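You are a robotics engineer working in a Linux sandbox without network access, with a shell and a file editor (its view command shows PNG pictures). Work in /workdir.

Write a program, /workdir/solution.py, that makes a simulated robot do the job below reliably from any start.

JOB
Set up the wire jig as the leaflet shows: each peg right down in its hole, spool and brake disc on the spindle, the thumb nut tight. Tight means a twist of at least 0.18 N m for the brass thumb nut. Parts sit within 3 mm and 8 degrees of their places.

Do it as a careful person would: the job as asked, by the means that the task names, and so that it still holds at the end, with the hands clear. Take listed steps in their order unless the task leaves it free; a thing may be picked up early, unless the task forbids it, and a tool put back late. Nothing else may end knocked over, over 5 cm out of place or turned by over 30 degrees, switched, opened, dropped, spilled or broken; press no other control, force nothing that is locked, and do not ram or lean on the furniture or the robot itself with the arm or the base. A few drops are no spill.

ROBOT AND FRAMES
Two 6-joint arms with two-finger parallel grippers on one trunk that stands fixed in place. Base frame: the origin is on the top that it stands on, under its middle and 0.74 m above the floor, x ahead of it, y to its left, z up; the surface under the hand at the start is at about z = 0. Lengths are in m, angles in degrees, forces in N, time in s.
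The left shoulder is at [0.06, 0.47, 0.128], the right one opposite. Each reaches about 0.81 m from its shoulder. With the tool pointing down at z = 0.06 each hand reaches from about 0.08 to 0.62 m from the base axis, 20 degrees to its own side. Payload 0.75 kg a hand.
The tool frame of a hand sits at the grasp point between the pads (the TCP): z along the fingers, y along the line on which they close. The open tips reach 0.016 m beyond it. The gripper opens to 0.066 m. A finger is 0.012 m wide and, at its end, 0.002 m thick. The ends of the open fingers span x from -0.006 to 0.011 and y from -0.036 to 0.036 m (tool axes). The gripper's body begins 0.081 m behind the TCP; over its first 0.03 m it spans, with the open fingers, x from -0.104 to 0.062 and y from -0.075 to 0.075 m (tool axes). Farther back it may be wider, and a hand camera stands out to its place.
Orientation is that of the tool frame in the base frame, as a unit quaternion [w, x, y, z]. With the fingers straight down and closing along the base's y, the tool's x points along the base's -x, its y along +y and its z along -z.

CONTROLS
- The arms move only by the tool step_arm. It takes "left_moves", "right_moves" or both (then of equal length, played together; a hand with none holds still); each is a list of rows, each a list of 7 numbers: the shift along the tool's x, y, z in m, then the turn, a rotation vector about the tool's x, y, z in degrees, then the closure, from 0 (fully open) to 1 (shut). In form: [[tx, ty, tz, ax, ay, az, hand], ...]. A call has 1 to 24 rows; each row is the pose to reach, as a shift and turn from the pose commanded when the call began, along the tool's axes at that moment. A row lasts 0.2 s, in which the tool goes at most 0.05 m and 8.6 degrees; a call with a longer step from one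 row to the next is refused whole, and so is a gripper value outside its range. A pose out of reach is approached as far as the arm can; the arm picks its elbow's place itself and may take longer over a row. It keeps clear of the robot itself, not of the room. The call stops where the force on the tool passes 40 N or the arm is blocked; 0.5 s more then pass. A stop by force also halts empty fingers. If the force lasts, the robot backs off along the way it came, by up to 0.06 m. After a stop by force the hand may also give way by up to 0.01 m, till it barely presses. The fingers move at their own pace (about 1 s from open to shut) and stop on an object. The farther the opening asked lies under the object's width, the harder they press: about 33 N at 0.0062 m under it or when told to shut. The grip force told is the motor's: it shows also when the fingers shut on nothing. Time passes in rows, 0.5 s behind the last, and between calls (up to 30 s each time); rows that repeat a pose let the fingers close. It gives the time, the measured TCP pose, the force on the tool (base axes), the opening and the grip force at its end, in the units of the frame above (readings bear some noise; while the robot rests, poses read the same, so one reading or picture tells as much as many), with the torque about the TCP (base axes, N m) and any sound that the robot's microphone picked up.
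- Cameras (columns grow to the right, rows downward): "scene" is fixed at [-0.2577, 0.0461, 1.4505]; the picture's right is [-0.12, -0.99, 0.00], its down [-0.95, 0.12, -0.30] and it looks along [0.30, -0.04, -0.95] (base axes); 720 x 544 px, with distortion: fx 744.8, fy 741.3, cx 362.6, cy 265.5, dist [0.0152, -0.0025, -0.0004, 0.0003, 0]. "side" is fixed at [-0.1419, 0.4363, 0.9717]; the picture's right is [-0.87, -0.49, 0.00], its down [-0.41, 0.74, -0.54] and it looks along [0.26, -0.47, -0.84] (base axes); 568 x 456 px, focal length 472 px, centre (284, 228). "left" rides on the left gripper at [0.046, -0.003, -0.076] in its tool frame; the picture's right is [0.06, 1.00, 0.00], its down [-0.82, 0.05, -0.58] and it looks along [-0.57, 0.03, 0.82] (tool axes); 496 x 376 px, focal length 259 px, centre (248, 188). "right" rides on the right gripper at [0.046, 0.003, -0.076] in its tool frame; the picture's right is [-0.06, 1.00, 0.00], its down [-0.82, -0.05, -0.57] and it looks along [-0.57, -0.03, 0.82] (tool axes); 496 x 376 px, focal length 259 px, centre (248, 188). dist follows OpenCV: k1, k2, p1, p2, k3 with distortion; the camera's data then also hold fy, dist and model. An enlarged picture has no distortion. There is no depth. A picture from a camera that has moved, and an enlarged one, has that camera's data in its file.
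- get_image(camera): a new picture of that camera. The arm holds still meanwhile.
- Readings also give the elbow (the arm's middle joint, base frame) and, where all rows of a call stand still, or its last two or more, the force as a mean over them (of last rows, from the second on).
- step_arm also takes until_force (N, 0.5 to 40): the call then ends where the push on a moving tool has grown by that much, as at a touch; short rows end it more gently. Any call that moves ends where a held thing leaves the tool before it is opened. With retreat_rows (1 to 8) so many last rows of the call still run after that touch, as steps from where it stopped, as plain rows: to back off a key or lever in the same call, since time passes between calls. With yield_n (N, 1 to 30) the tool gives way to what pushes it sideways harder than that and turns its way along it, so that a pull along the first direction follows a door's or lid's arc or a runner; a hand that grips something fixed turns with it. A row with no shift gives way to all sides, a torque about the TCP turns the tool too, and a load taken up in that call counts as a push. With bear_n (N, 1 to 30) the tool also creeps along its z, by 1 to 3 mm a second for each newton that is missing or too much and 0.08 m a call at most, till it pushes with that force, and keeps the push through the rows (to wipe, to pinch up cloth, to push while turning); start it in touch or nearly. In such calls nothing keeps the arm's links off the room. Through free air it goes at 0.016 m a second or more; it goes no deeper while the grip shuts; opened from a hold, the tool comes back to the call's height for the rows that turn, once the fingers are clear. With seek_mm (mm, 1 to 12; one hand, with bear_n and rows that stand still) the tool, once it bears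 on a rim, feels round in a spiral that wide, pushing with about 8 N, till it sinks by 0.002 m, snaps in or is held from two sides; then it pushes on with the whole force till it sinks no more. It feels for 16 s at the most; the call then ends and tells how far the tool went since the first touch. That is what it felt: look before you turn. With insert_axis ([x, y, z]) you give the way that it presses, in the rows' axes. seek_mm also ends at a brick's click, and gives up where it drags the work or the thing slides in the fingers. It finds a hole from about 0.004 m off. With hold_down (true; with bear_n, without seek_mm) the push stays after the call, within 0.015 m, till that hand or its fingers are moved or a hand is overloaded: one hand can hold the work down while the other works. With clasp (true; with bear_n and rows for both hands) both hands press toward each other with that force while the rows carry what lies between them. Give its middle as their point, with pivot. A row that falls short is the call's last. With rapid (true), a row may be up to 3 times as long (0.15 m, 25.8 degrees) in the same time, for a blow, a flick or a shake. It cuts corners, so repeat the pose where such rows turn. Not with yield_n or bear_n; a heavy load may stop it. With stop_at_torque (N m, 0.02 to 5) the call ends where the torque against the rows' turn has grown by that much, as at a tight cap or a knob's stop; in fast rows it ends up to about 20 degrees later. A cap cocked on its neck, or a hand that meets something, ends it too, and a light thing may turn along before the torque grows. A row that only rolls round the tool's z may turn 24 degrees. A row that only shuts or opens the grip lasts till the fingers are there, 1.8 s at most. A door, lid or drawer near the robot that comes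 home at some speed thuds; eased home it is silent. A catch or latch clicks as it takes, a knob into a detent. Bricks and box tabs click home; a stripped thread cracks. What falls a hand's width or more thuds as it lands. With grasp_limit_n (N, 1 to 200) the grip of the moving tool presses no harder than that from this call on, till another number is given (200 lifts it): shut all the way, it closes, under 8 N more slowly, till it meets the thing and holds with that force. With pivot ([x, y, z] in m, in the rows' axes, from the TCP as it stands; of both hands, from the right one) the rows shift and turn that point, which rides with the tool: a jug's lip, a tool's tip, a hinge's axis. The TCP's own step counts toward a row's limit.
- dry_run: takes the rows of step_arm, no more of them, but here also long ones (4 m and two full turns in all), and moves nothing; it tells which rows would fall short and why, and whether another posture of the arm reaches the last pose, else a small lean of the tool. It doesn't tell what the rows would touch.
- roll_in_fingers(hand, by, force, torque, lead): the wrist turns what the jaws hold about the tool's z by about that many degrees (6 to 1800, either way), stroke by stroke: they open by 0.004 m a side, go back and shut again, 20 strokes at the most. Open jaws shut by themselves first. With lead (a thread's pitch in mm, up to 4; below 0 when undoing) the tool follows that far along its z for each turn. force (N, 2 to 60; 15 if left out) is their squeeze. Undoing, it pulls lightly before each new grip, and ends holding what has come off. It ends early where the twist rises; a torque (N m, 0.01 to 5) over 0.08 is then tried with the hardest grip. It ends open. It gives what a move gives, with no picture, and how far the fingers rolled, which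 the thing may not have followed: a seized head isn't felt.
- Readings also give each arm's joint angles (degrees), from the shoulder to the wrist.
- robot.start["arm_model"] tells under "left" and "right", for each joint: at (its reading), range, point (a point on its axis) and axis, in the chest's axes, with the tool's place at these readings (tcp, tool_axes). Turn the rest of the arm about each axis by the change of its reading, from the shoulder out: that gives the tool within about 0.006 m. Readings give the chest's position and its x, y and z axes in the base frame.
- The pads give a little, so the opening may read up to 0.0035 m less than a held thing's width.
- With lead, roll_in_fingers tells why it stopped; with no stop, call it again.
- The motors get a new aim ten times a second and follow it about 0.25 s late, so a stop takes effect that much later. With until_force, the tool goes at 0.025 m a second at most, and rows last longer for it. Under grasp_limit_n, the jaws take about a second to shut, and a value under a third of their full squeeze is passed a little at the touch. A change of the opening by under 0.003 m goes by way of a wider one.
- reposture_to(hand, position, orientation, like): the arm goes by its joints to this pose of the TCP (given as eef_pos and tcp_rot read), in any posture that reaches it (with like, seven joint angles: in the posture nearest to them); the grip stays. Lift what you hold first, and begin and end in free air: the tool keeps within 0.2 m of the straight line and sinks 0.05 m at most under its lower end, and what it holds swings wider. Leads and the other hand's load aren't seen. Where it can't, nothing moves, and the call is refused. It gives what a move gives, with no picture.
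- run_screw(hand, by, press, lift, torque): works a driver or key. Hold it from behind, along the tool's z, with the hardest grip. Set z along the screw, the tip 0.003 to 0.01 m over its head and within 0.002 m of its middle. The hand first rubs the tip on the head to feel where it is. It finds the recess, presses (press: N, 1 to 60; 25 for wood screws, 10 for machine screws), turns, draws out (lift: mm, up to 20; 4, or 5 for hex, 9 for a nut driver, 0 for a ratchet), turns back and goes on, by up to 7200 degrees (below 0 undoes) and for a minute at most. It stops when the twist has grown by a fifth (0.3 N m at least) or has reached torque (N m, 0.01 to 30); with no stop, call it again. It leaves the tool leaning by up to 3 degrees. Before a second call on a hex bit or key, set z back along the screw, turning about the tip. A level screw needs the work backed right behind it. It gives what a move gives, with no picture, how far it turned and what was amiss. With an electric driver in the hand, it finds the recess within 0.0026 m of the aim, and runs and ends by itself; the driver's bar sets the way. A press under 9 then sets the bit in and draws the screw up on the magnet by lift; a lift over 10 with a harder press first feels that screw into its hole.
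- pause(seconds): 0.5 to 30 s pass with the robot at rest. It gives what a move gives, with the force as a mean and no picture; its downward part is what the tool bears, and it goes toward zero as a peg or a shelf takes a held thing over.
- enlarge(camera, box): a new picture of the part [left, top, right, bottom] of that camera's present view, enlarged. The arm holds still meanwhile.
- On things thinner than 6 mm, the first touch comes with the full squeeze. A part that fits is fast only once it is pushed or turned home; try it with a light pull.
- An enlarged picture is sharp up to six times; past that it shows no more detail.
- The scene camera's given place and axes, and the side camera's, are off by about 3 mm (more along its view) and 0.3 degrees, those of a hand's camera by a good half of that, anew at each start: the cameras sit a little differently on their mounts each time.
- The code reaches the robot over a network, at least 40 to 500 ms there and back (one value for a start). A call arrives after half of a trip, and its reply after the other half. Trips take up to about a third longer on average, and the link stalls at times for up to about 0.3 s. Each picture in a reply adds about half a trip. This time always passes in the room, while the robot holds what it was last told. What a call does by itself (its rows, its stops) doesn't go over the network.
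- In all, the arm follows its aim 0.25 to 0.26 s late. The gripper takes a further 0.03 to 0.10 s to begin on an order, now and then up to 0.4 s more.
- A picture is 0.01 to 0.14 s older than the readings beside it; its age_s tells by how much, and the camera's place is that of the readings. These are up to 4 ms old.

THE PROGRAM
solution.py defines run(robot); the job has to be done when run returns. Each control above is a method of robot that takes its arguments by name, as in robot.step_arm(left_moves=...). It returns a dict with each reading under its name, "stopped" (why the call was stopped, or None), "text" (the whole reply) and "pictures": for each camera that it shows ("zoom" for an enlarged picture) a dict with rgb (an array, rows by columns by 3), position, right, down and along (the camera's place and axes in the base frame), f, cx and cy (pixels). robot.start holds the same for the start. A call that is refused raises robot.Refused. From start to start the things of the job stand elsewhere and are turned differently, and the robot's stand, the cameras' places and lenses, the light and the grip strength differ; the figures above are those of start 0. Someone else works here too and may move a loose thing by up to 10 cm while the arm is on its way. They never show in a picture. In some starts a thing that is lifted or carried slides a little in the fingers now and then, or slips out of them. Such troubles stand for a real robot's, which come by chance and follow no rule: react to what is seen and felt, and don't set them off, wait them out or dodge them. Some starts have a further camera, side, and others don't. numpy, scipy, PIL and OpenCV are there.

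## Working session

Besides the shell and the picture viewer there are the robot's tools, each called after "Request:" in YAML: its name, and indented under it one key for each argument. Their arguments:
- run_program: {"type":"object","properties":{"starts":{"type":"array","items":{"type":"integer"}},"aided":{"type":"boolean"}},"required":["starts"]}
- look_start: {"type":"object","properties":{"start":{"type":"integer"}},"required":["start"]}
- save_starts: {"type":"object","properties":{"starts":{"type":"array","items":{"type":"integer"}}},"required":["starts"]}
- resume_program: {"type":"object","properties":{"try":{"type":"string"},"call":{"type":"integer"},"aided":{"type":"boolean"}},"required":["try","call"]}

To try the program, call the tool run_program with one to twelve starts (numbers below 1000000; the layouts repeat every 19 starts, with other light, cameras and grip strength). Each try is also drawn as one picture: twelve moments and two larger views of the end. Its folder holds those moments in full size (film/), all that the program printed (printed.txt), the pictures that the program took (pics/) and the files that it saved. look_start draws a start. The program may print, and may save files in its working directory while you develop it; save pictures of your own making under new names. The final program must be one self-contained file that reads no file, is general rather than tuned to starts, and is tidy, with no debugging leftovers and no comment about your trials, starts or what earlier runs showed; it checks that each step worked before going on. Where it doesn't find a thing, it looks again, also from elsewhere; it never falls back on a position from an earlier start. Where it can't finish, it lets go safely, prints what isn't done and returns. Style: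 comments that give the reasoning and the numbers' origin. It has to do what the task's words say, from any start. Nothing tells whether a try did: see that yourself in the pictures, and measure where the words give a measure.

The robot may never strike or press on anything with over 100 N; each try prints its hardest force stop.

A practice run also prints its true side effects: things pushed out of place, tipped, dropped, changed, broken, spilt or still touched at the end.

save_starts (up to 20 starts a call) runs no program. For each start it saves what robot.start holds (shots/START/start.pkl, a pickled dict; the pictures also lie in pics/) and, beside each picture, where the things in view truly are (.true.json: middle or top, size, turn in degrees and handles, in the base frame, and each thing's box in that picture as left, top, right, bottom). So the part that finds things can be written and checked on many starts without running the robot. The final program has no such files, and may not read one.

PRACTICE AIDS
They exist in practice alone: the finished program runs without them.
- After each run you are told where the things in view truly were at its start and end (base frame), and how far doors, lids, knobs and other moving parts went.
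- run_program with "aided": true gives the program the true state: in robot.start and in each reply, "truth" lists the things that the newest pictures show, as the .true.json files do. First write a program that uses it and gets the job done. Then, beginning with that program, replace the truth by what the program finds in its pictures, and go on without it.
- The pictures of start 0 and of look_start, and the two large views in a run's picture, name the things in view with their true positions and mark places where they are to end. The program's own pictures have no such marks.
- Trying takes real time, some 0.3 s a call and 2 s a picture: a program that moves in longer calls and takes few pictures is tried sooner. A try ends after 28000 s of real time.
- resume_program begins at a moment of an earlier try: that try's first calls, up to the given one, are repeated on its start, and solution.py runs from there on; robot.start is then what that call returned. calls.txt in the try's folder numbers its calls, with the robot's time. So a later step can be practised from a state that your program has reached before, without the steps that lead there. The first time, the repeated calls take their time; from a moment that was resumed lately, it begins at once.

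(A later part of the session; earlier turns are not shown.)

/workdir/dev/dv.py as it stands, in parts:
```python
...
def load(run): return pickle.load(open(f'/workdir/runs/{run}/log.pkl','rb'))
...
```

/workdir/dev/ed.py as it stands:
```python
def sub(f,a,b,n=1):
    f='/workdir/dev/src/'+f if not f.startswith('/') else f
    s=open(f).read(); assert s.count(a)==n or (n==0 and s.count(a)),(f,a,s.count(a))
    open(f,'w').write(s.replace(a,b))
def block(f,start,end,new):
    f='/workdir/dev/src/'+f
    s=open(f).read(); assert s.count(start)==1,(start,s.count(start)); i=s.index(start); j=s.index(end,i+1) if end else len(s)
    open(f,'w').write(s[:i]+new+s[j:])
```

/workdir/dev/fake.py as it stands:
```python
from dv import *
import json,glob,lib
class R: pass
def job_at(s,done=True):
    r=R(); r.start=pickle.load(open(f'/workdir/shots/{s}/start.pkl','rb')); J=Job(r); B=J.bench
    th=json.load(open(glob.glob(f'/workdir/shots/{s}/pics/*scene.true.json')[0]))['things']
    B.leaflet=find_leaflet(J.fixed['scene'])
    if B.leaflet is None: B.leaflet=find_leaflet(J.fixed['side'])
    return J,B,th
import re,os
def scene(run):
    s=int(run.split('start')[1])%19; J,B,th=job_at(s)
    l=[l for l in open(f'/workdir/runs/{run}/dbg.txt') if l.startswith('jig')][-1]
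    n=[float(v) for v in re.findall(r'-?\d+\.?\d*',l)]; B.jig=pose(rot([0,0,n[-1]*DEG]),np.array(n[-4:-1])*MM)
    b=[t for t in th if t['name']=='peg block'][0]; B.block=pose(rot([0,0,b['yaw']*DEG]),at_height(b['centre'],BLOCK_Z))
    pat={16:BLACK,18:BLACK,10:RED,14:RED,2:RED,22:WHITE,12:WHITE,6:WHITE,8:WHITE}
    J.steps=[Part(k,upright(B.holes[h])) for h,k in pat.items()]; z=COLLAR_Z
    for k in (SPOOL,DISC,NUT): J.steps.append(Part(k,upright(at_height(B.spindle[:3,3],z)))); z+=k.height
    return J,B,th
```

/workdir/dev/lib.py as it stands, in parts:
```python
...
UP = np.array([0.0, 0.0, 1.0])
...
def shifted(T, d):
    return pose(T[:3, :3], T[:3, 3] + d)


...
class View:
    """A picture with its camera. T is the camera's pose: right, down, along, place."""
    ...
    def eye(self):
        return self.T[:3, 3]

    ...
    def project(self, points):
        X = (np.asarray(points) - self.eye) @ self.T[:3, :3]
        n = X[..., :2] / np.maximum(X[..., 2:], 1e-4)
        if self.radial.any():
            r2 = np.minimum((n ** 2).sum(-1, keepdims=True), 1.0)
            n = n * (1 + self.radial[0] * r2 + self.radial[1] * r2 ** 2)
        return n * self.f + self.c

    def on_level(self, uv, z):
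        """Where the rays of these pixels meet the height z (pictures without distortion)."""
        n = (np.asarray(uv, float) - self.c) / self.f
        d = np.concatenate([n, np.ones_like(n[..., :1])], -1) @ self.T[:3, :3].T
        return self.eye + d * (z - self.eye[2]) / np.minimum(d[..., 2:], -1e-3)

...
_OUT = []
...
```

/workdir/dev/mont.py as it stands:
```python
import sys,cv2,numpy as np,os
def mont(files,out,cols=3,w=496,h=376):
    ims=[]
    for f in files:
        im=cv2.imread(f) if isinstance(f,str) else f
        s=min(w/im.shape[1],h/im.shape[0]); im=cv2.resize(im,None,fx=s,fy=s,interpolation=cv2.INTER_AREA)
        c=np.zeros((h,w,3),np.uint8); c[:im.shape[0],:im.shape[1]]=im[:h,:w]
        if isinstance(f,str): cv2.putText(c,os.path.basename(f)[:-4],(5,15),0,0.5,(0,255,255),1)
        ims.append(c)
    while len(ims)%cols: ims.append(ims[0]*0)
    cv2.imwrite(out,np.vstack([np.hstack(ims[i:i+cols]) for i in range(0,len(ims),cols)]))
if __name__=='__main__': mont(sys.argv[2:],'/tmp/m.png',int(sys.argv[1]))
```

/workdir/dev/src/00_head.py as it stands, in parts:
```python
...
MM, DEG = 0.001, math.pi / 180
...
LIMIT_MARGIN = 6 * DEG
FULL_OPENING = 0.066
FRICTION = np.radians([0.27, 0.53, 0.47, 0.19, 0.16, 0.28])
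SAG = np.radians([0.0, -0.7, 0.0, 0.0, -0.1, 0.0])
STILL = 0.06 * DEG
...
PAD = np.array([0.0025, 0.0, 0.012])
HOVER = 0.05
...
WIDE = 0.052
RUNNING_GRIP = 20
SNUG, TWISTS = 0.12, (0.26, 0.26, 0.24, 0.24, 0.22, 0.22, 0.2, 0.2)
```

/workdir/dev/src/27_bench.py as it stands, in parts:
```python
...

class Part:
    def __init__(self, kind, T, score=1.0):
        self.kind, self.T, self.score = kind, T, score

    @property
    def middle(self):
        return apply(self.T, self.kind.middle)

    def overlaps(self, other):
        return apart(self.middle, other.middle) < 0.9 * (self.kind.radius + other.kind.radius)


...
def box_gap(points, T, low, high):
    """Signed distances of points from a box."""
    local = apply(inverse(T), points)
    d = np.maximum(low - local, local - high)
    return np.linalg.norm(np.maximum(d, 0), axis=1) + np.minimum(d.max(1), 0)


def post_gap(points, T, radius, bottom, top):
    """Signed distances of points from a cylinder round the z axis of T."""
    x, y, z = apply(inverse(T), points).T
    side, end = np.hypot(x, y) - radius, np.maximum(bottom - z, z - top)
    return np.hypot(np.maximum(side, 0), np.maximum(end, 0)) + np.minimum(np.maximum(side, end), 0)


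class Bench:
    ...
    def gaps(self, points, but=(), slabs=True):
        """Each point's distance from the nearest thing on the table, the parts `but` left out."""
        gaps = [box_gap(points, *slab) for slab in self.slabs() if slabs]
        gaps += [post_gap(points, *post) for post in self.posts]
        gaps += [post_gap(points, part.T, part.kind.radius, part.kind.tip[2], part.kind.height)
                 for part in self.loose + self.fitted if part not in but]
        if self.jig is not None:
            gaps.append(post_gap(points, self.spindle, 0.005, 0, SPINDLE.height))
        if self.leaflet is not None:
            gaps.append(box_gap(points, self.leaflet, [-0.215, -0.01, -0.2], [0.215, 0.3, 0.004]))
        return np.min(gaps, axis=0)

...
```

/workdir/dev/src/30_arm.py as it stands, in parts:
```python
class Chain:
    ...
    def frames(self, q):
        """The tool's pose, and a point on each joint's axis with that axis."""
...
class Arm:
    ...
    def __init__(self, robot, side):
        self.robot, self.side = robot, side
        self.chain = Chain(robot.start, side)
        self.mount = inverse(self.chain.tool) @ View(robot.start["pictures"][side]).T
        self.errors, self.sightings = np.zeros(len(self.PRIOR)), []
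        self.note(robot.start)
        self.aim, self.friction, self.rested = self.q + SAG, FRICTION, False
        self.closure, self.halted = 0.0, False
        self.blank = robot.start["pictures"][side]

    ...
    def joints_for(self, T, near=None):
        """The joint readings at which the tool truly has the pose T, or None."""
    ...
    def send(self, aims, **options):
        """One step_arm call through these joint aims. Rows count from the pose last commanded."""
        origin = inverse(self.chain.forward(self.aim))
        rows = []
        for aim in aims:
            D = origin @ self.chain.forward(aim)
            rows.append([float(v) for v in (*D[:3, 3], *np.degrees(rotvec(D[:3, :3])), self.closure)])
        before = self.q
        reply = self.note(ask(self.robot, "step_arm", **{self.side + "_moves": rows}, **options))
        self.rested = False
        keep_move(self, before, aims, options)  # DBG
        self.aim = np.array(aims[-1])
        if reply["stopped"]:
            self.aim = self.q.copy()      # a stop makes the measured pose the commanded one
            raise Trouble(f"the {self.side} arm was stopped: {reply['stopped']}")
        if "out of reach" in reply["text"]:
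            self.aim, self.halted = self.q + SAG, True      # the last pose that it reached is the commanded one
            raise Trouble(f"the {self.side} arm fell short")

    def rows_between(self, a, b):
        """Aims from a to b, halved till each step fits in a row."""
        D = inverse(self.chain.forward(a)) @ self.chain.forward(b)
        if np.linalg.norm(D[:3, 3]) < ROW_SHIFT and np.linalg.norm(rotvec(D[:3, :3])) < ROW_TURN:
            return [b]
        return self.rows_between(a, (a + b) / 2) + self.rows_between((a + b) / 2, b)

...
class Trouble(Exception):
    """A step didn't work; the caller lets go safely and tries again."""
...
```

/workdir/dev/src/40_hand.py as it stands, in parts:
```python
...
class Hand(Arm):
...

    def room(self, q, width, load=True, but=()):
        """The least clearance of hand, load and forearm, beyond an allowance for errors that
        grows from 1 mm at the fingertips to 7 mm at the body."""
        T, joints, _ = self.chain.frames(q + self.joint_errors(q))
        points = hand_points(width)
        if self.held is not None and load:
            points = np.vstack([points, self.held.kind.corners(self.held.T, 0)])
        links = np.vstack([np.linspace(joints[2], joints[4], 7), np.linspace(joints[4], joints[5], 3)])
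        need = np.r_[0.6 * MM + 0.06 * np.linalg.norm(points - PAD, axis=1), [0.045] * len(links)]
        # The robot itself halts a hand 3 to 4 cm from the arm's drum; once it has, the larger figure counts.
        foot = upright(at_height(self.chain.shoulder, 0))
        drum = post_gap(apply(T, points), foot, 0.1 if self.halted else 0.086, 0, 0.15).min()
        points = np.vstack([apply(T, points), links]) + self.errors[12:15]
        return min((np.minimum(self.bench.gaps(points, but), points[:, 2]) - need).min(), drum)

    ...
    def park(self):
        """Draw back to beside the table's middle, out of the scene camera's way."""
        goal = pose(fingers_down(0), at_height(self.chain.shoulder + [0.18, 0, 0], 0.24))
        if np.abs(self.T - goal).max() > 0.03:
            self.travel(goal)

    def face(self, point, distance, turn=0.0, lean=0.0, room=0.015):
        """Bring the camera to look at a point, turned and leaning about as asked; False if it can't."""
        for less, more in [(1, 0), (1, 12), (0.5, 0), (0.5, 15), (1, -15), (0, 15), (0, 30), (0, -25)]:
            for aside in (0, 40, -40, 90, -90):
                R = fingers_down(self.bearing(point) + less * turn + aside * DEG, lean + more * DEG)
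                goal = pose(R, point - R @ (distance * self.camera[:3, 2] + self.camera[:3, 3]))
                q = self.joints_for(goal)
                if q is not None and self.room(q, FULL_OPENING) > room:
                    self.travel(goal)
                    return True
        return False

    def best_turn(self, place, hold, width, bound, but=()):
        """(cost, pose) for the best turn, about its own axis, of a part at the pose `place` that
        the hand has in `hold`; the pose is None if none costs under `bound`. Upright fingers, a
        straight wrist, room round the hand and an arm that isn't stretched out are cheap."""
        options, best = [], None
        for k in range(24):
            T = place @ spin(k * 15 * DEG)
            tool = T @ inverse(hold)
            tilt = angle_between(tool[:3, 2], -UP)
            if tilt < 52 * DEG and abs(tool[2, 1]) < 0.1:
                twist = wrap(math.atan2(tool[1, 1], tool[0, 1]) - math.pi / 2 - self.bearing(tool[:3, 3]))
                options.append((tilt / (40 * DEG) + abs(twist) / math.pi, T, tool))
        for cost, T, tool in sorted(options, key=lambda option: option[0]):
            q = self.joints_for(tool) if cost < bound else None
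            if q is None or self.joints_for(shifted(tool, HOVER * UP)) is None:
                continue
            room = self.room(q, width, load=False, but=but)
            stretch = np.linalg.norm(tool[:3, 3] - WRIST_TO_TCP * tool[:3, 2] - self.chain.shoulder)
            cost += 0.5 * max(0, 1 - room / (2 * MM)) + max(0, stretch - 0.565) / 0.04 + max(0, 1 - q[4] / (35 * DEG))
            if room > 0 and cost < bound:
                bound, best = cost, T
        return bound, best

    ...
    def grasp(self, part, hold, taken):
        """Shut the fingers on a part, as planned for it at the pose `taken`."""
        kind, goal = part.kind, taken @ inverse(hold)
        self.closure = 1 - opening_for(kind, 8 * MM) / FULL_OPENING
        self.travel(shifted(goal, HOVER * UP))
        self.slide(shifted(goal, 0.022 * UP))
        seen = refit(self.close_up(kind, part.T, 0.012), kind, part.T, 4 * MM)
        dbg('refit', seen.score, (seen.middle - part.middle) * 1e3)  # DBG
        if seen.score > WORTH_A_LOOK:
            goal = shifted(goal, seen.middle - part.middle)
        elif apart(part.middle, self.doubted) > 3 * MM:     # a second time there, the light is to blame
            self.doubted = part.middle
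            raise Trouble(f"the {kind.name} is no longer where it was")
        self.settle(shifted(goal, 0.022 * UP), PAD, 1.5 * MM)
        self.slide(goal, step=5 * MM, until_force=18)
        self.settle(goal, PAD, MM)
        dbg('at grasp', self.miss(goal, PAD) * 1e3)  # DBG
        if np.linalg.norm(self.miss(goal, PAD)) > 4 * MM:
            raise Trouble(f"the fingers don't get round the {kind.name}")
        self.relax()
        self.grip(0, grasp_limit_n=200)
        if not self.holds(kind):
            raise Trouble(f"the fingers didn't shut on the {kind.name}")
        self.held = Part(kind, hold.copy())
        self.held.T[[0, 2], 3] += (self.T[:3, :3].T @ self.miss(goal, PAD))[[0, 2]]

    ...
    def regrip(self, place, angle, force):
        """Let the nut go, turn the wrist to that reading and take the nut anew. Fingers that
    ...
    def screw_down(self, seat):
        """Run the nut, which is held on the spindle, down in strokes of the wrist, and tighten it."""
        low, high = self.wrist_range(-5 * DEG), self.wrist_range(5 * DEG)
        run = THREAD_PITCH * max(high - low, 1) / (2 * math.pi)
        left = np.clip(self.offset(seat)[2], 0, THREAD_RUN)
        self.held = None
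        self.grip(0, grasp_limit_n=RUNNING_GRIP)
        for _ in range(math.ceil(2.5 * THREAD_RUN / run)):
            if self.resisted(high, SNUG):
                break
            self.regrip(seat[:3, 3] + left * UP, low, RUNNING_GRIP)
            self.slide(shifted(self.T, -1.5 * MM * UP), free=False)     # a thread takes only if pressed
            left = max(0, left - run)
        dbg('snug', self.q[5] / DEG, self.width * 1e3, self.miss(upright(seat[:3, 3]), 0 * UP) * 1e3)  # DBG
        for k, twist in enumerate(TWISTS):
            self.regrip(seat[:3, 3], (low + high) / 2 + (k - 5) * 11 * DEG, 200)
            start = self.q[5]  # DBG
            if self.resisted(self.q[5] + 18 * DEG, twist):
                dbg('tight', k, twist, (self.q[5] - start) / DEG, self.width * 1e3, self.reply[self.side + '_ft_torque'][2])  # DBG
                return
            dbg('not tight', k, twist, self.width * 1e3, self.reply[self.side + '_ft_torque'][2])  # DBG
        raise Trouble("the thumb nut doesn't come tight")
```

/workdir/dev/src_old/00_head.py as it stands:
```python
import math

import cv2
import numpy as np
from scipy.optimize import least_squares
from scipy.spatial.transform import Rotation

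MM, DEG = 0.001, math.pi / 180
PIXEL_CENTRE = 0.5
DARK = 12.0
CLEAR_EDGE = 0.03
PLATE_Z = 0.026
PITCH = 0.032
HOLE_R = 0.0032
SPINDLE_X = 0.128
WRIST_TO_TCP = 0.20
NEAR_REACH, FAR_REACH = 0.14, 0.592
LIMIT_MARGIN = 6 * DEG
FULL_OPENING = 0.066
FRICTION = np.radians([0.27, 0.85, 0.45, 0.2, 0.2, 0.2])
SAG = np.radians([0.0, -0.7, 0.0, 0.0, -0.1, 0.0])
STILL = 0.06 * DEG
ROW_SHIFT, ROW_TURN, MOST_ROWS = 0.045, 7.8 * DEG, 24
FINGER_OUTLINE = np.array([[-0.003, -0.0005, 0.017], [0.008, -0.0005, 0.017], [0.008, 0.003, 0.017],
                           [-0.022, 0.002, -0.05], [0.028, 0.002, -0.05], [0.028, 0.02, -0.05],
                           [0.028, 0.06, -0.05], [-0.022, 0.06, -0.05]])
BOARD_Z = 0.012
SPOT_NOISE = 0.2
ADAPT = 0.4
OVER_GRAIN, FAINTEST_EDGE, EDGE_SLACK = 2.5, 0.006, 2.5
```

View /tmp/m.png

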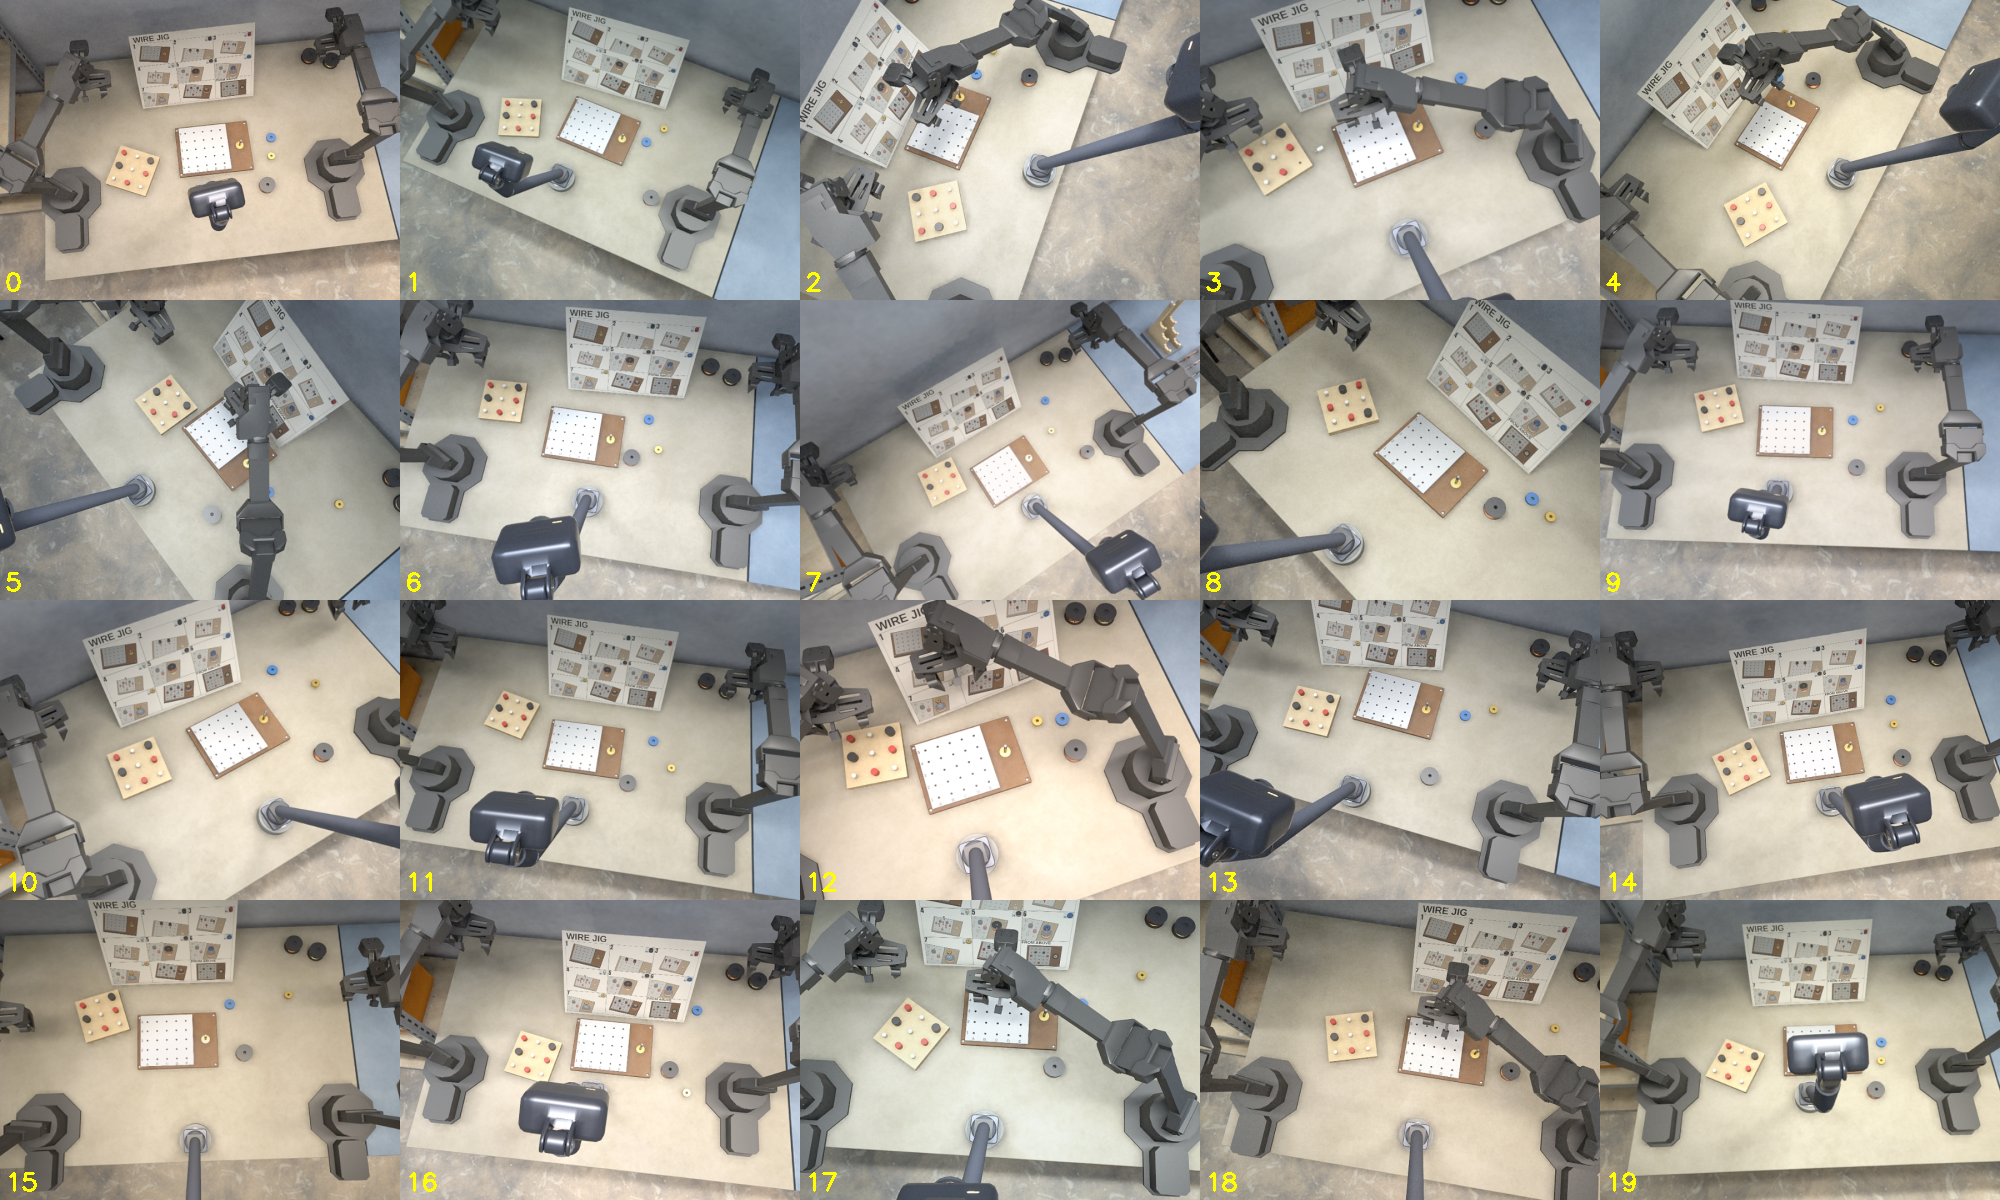

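```bash
cd /workdir/dev; grep errors ../runs/026_start225/dbg.txt; python3 - <<'E'
from dv import *
ims=[]
for s in (16,0,35,54):
    S=pickle.load(open(f'/workdir/shots/{s}/start.pkl','rb'))
    v=View(S['pictures']['scene']); im=np.array(S['pictures']['scene']['rgb'],np.uint8); im=(255*(im/255)**.6).astype(np.uint8).copy()
    for y,c in ((.55,(0,255,0)),(.6,(255,255,0)),(.65,(255,0,0))):
        for x in (.08,.55):
            P=v.project(np.array([[x,y,z] for z in np.linspace(-.74,.7,30)])); cv2.polylines(im,[P.round().astype(np.int32)],False,c,1)
    ims.append(cv2.resize(im[:,:260],(520,1088)))
cv2.imwrite('/tmp/m.png',np.hstack(ims)[...,::-1])
E
```

```text
errors left [ 0.88  0.13  0.23 -2.23  0.58 -2.13] [0.91 2.32 1.32]
errors right [-1.11 -0.08  0.23  2.85 -0.18  2.05] [-6.02  1.15  0.68]
```

View /tmp/m.png

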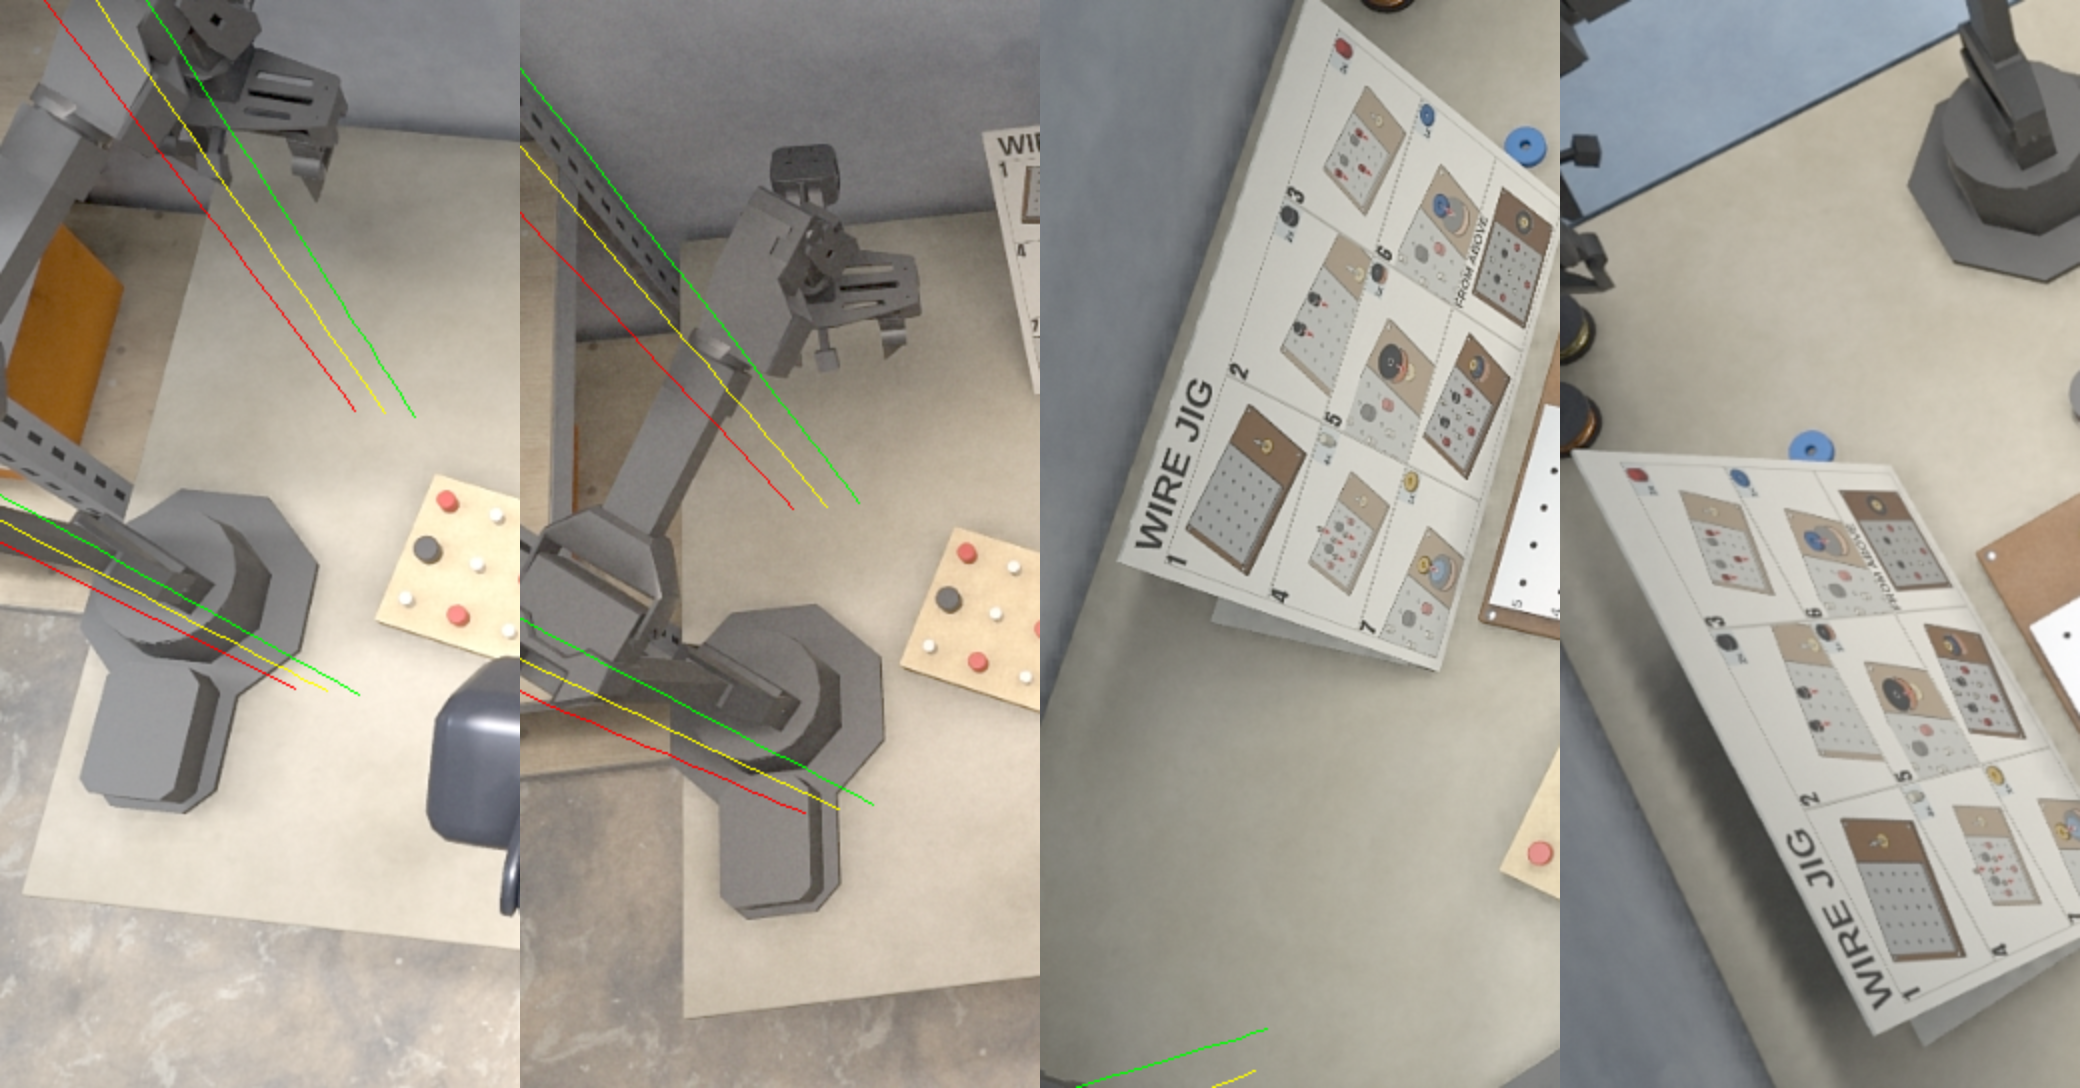

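```bash
cd /workdir/dev; python3 - <<'E'
from dv import *
S=pickle.load(open('/workdir/shots/16/start.pkl','rb')); v=View(S['pictures']['scene'])
for p in ((112,65),(12,446),(70,230)): print('edge',v.on_level(p,0)*1e3)
# near post in 16: edges of the slotted face
for p in ((66,243),(0,200),(60,258),(0,222)):
    print('post',[ (v.on_level(p,z)*1e3).round() for z in(0,.1,.2,.3)])
S=pickle.load(open('/workdir/shots/0/start.pkl','rb')); v=View(S['pictures']['scene'])
for p in ((82,120),(82,508)): print('edge',v.on_level(p,0)*1e3)
for p in ((80,137),(0,45),(80,160),(0,70)):
    print('farpost',[ (v.on_level(p,z)*1e3).round() for z in(-.1,0,.1,.2,.3)])
import json,glob
for s in (0,16,14,1):
    S=pickle.load(open(f'/workdir/shots/{s}/start.pkl','rb')); print(s,S['left_eef_pos'],S['right_eef_pos'])
print([(s,pickle.load(open(f'/workdir/shots/{s}/start.pkl','rb'))['left_eef_pos'][1]) for s in range(19)])
E
```

```text
edge [567.25 573.11   0.  ]
edge [-222.04  565.06    0.  ]
edge [185.82 566.68   0.  ]
post [array([158., 568.,   0.]), array([129., 511., 100.]), array([ 99., 455., 200.]), array([ 70., 398., 300.])]
post [array([234., 721.,   0.]), array([197., 651., 100.]), array([161., 580., 200.]), array([124., 509., 300.])]
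post [array([127., 571.,   0.]), array([100., 514., 100.]), array([ 74., 458., 200.]), array([ 47., 401., 300.])]
post [array([188., 708.,   0.]), array([155., 638., 100.]), array([123., 569., 200.]), array([ 91., 500., 300.])]
edge [602.72 554.53   0.  ]
edge [-209.08  562.44    0.  ]
farpost [array([ 618.,  595., -100.]), array([562., 559.,   0.]), array([505., 524., 100.]), array([449., 488., 200.]), array([392., 453., 300.])]
farpost [array([ 891.,  784., -100.]), array([816., 736.,   0.]), array([742., 689., 100.]), array([668., 641., 200.]), array([594., 593., 300.])]
farpost [array([ 559.,  595., -100.]), array([507., 560.,   0.]), array([454., 524., 100.]), array([401., 489., 200.]), array([348., 453., 300.])]
farpost [array([ 821.,  782., -100.]), array([751., 735.,   0.]), array([681., 687., 100.]), array([612., 640., 200.]), array([542., 592., 300.])]
0 [0.279, 0.3123, 0.3333] [0.3949, -0.4697, 0.2025]
16 [0.3197, 0.3443, 0.3166] [0.3942, -0.4695, 0.2016]
14 [0.321, 0.476, 0.3011] [0.3946, -0.4698, 0.2018]
1 [0.2752, 0.3596, 0.3664] [0.3946, -0.4698, 0.2021]
[(0, 0.3123), (1, 0.3596), (2, 0.29), (3, 0.2556), (4, 0.4052), (5, 0.2821), (6, 0.351), (7, 0.4735), (8, 0.2808), (9, 0.2796), (10, 0.428), (11, 0.4501), (12, 0.1669), (13, 0.3116), (14, 0.476), (15, 0.4323), (16, 0.3443), (17, 0.2556), (18, 0.4348)]
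```

```bash
cd /workdir/dev; python3 - <<'E'
from ed import *
sub('40_hand.py','''        need = np.r_[0.6 * MM + 0.06 * np.linalg.norm(points - PAD, axis=1), [0.045] * len(links)]
''','''        need = np.r_[0.6 * MM + 0.06 * np.linalg.norm(points - PAD, axis=1), ELBOW_R, [LINK_R] * (len(links) - 1)]
''')
sub('40_hand.py','0.1 if self.halted else 0.086','0.1 if self.barred else 0.086')
sub('40_hand.py','''                q = self.joints_for(goal)
                if q is not None and self.room(q, FULL_OPENING) > room:''','''                q = self.untried(goal)
                if q is not None and self.room(q, FULL_OPENING) > room:''')
sub('40_hand.py','''            q = self.joints_for(tool) if cost < bound else None
            if q is None or self.joints_for(shifted(tool, HOVER * UP)) is None:''','''            q = self.untried(tool) if cost < bound else None
            if q is None or self.untried(shifted(tool, HOVER * UP)) is None:''')
sub('40_hand.py','''    def room(self, q,''','''    def untried(self, T):
        """The joint readings for a pose, unless the arm has already failed to get about there."""
        q = self.joints_for(T)
        return None if q is None or any(np.abs(q - barred).max() < 10 * DEG for barred in self.barred) else q

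    def room(self, q,''')
sub('30_arm.py','self.closure, self.halted = 0.0, False','self.closure, self.barred = 0.0, []')
block('30_arm.py','''        self.aim = np.array(aims[-1])
''','''    def rows_between''','''        self.aim, short = np.array(aims[-1]), "out of reach" in reply["text"]
        if short or "blocked" in (reply["stopped"] or ""):
            self.barred.append(self.aim)
        if reply["stopped"]:
            self.aim = self.q.copy()      # a stop makes the measured pose the commanded one
            raise Trouble(f"the {self.side} arm was stopped: {reply['stopped']}")
        if short:
            self.aim = self.q + SAG       # the last pose that it could reach is the commanded one
            raise Trouble(f"the {self.side} arm fell short")

''')
sub('00_head.py','FULL_OPENING = 0.066\n','FULL_OPENING = 0.066\nELBOW_R, LINK_R = 0.065, 0.045\n')
sub('27_bench.py','''        gaps += [post_gap(points, *post) for post in self.posts]
''','''        gaps += [box_gap(points, np.eye(4), *SHELF)] + [post_gap(points, *post) for post in self.posts]
''')
sub('27_bench.py','''

class Part:''','''
# The left arm's foot may stand at the table's very end, with a shelf right beyond it.
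SHELF = np.array([[0.12, 0.57, -1], [1, 1, 1]])


class Part:''')
E
./build.sh run.py; python3 b9.py 026_start225 026_start19 026_start90 020_start191 020_start194 026_start222
cat > b14.py <<'E'
from fake import *
lib._OUT.append(open('/dev/null','w'))
for run in sys.argv[1:]:
    J,B,th=scene(run); h=J.hands[0]
    def follow(path,**o): h.q=path[-1]; P.extend(h.chain.frames(q)[1][2] for q in path)
    h.follow=follow; out=[]
    for t in th:
        if 'peg' in t['name'] and 'block' not in t['name']:
            for turn in (0,60,-60):
                P=[]; h.park(); ok=h.face(np.array(t['centre']),.17,turn*DEG); P=np.array(P)
                out.append(f"{ok*1}:{box_gap(P,np.eye(4),*SHELF).min()*1e3:.0f}")
    print(run,*out)
E
python3 b14.py 026_start225 026_start19 026_start90 020_start191; grep -n "TROUBLE" -B8 -A25 ../runs/026_start19/dbg.txt
```

```text
026_start225 l0.0/-0 l0.0/-0 l0.0/-0 l0.2/-0 l0.1/-0 l0.0/-0 l0.0/-0 l0.0/-0 l0.1/-0 r0.0/-0 r2.3/-16 r0.1/-0
026_start19 l0.0/-0 l0.0/-0 l0.0/-0 l0.2/-0 l0.1/-0 l0.0/-0 l0.0/-0 l0.0/-0 l0.0/-0 r0.1/-0 r0.4/-0 r0.0/-0
026_start90 l0.0/-0 l0.1/-0 l0.0/-0 l0.0/-0 l0.1/-0 l0.0/-0 l0.0/-0 l0.0/-0 l0.0/-0 r0.0/-0 r0.4/-0 r0.0/-0
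020_start191 l0.1/-0 l0.0/-0 l0.1/-0 l0.4/8 l0.1/-0 l0.1/-0 l0.0/-0 l0.0/-0 l0.0/-0 r0.0/-0 r0.4/-0 r0.1/-0
020_start194 l0.0/-0 l0.4/8 l0.0/-0 l0.6/8 l0.0/-0 l0.1/-0 l0.0/-0 l0.1/-0 l0.0/-0 r0.0/-0 r0.4/-0 r0.0/-0
026_start222 l0.1/-0 l0.8/16 l0.1/-0 l1.0/16 l0.1/-0 l0.7/8 l0.2/-0 l0.0/-0 l0.4/8 r0.1/-0 r0.4/-0 r0.1/-0
026_start225 1:86 1:93 1:93 1:108 1:110 1:112 1:82 1:84 1:84 1:92 1:95 1:96 1:104 1:104 1:107 1:88 1:93 1:87 1:97 1:101 1:107 1:96 1:96 1:102 1:85 1:88 1:96
026_start19 1:82 1:86 1:89 1:105 1:105 1:109 1:89 1:97 1:90 1:99 1:96 1:99 1:88 1:89 1:98 1:105 1:104 1:104 1:97 1:101 1:102 1:81 1:81 1:81 1:85 1:94 1:98
026_start90 1:84 1:85 1:90 1:108 1:110 1:110 1:85 1:92 1:92 1:105 1:109 1:120 1:98 1:103 1:104 1:111 1:82 1:84 1:114 1:101 1:105 1:89 1:92 1:99 1:106 1:85 1:91
020_start191 1:110 1:84 1:86 1:110 1:110 1:112 1:81 1:82 1:90 1:100 1:94 1:102 1:106 1:106 1:109 1:93 1:98 1:94 1:102 1:102 1:102 1:103 1:103 1:107 1:92 1:93 1:94
190-hold 0.62 [0.19 0.01 0.12] 2.78 26.20
191-stroke 20 61.00 [-0.18  0.01  0.06] 27.20 -156.78
192-stroke 20 59.91 [-0.64 -0.49  0.97] 26.60 -156.78
193-stroke 20 58.81 [0.04 0.4  0.29] 27.00 -156.78
194-stroke 20 57.72 [-0.66 -0.3  -0.01] 27.00 -156.78
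195-stroke 20 56.62 [-0.12  0.38  0.79] 26.40 -156.78
196-stroke 20 55.53 [-0.31  0.05  0.79] 27.20 -156.78
197-stroke 20 54.44 [-0.59 -0.28  1.32] 26.40 -156.78
198:TROUBLE the right arm was stopped: stopped in row 24 (right hand): the held thing left the tool; the commanded pose is now the measured one
199-== thumb nut 1 634.50
200-sight 6 [ 0.51 -0.08  0.24] [ 0.45 -0.1   0.14]
201-seated thumb nut 0.53 [-0.08 -0.24  0.21] 0.47 [-0.31 -0.8   1.  ] True 641.80
202-plan left thumb nut 9.00 None
203-plan right thumb nut 0.07 -0.00
204-refit 0.45 [-0.12  0.04  0.  ]
205-at grasp [-0.51 -0.78 -1.58]
206-snug 22.93 26.70 [ -0.89  -0.53 -22.9 ]
207-stroke 200 54.00 [ 0.08 -0.24 -0.75] 26.90 -54.24
208-tight 0 0.26 16.11 26.20 0.02
209-sight 9 [-0.36  0.11 -0.66] [-0.28  0.08 -0.64]
210-seated thumb nut 0.56 [-0.16 -0.22  0.3 ] 0.59 [ 0.04 -0.45  1.3 ] True 678.40
211-sight none
212-seated black peg 0.00 [0. 0. 0.] 0.00 [0. 0. 6.] False 686.20
213-sight 7 [0.05 0.26 0.18] [0.07 0.22 0.15]
214-seated black peg 0.66 [ 0.03 -0.74 -0.43] 0.55 [-0.46  0.28  1.  ] True 691.30
215-sight 9 [ 0.02 -0.06  0.36] [ 0.01 -0.06  0.32]
216-seated black peg 0.68 [ 0.18 -0.79 -0.41] 0.48 [-0.41  0.8   1.  ] True 691.30
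217-sight 9 [-0.12 -0.11  0.08] [-0.12 -0.11  0.07]
218-seated red peg 0.00 [0. 0. 0.] 0.00 [0. 0. 6.] False 691.30
219-sight 7 [-0.09 -0.1  -0.23] [-0.08 -0.09 -0.23]
220-seated red peg 0.76 [ 0.15 -0.74 -0.47] 0.60 [-0.07  0.67  1.  ] True 695.00
221-sight 9 [ 0.   -0.11 -0.03] [ 0.01 -0.09 -0.03]
222-seated red peg 0.87 [ 0.62 -0.35 -0.57] 0.67 [-0.55  0.37  1.  ] True 695.00
223-sight 9 [ 0.01 -0.16 -0.05] [ 0.01 -0.14 -0.06]
```

```bash
cd /workdir/dev; python3 - <<'E'
from dv import *
L=[e for e in load('026_start19') if e['kind']=='move' and 560<e['r']['time']<680 and e['side']=='right' and 'stop_at_torque' in e['options']]
for e in L: print(e['r']['time'],e['options'],(e['before'][5]/DEG).round(),(e['q'][5]/DEG).round(),(e['T'][:3,3]*1e3).round(1),e['r']['right_grip_width'],e['r']['right_finger_force'],e['r']['right_ft_torque'],e['r']['right_contact_force'],(e['r']['stopped'] or '')[:70])
E
grep -h "^snug\|^tight\|^not tight" ../runs/026_*/dbg.txt; grep -c "^stroke 20 " ../runs/026_*/dbg.txt
```

```text
575.3 {'stop_at_torque': 0.12} -156.0 158.0 [ 185.2 -144.1   77. ] 0.027 18.5 [-0.16, 0.21, 0.13] [0.6, -1.8, 8.0] 
595.4 {'stop_at_torque': 0.12} -156.0 158.0 [ 185.1 -145.2   75.5] 0.0264 19.1 [-0.23, 0.04, 0.14] [0.0, 0.0, 8.6] 
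610.6 {'stop_at_torque': 0.12} -156.0 158.0 [ 185.2 -144.8   74.2] 0.0272 18.4 [-0.03, 0.06, 0.1] [-0.8, -4.8, 4.0] 
629.8 {'stop_at_torque': 0.12} -156.0 150.0 [ 177.8 -128.3   76.1] 0.0 25.9 [-0.03, 0.08, -0.16] [-0.3, 1.6, 0.8] stopped in row 24 (right hand): the held thing left the tool; the comm
656.1 {'stop_at_torque': 0.12} -2.0 23.0 [ 186.  -144.3   76.9] 0.0267 19.7 [-0.04, 0.06, -0.14] [-0.3, 1.0, 0.0] stopped in row 5 (right hand): the torque grew by the amount asked; th
672.5 {'stop_at_torque': 0.26} -56.0 -39.0 [ 185.2 -145.2   76.2] 0.0262 32.8 [-0.08, 0.23, 0.02] [1.2, 1.6, 0.5] stopped in row 23 (right hand): the torque grew by the amount asked; t
snug 22.93 26.70 [ -0.89  -0.53 -22.9 ]
tight 0 0.26 16.11 26.20 0.02
snug 0.50 26.40 [  0.28   0.16 -20.14]
tight 0 0.26 8.33 26.20 -0.09
snug -7.52 26.60 [  0.31   0.05 -20.58]
not tight 0 0.26 26.40 0.22
tight 1 0.26 11.14 26.40 -0.14
snug -12.12 26.40 [  0.11   0.4  -20.9 ]
tight 0 0.26 6.63 26.90 -0.21
snug -3.50 26.60 [  0.05   1.1  -17.94]
not tight 0 0.26 26.60 0.12
not tight 1 0.26 26.20 0.46
tight 2 0.24 4.71 26.20 -0.05
snug -20.68 26.40 [  0.17   0.54 -20.93]
not tight 0 0.26 26.70 0.35
not tight 1 0.26 27.00 0.21
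not tight 2 0.24 26.40 0.25
not tight 3 0.24 27.00 0.38
not tight 4 0.22 26.40 0.30
not tight 5 0.22 26.40 0.24
tight 6 0.20 8.47 26.40 -0.02
snug -32.42 26.40 [ -0.14   0.34 -21.15]
not tight 0 0.26 27.00 0.32
not tight 1 0.26 26.20 0.25
tight 2 0.24 7.99 26.20 -0.08
snug -0.86 26.60 [  0.88   1.26 -18.87]
tight 0 0.26 5.98 26.70 0.01
snug -11.52 26.50 [ -0.18  -0.94 -20.3 ]
not tight 0 0.26 26.10 0.41
tight 1 0.26 8.15 26.30 -0.05
snug -25.90 26.90 [ -0.2   -0.69 -20.09]
not tight 0 0.26 26.50 0.27
not tight 1 0.26 26.30 0.22
tight 2 0.24 14.31 26.50 -0.20
snug -19.07 26.50 [ -0.1    1.12 -21.14]
tight 0 0.26 9.78 26.30 0.04
snug -8.74 26.40 [ -0.38   0.67 -20.72]
not tight 0 0.26 26.80 0.25
tight 1 0.26 15.89 26.00 -0.01
../runs/026_start19/dbg.txt:7
../runs/026_start220/dbg.txt:7
../runs/026_start221/dbg.txt:7
../runs/026_start222/dbg.txt:7
../runs/026_start223/dbg.txt:7
../runs/026_start224/dbg.txt:7
../runs/026_start225/dbg.txt:7
../runs/026_start226/dbg.txt:7
../runs/026_start227/dbg.txt:7
../runs/026_start231/dbg.txt:7
../runs/026_start57/dbg.txt:7
../runs/026_start90/dbg.txt:7
```

```bash
cd /workdir/dev
python3 - <<'E'
from ed import *
sub('40_hand.py','''            self.regrip(seat[:3, 3] + left * UP, low, RUNNING_GRIP)
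''','''            self.regrip(seat[:3, 3] + left * UP, low, RUNNING_GRIP if left > run else FULL_GRIP)
''')
sub('40_hand.py','(k - 5) * 11 * DEG, 200)','(k - 5) * 11 * DEG, FULL_GRIP)')
sub('40_hand.py','grasp_limit_n=200','grasp_limit_n=FULL_GRIP')
sub('00_head.py','RUNNING_GRIP = 20','RUNNING_GRIP, FULL_GRIP = 20, 200')
import pickle,cv2,numpy as np,os
ims=[]
L=sorted(int(s) for s in os.listdir('/workdir/shots') if s.isdigit())
for s in L[19:]:
    p=pickle.load(open(f'/workdir/shots/{s}/start.pkl','rb'))['pictures']['scene']['rgb']
    im=cv2.resize(np.array(p,np.uint8),(360,270),interpolation=cv2.INTER_AREA); im=(255*(im/255)**.7).astype(np.uint8); cv2.putText(im,str(s),(5,260),0,.8,(255,255,0),2); ims.append(im)
cv2.imwrite('/tmp/m.png',np.vstack([np.hstack(ims[i:i+5]) for i in range(0,20,5)])[...,::-1])
E
```

```text
(no output)
```

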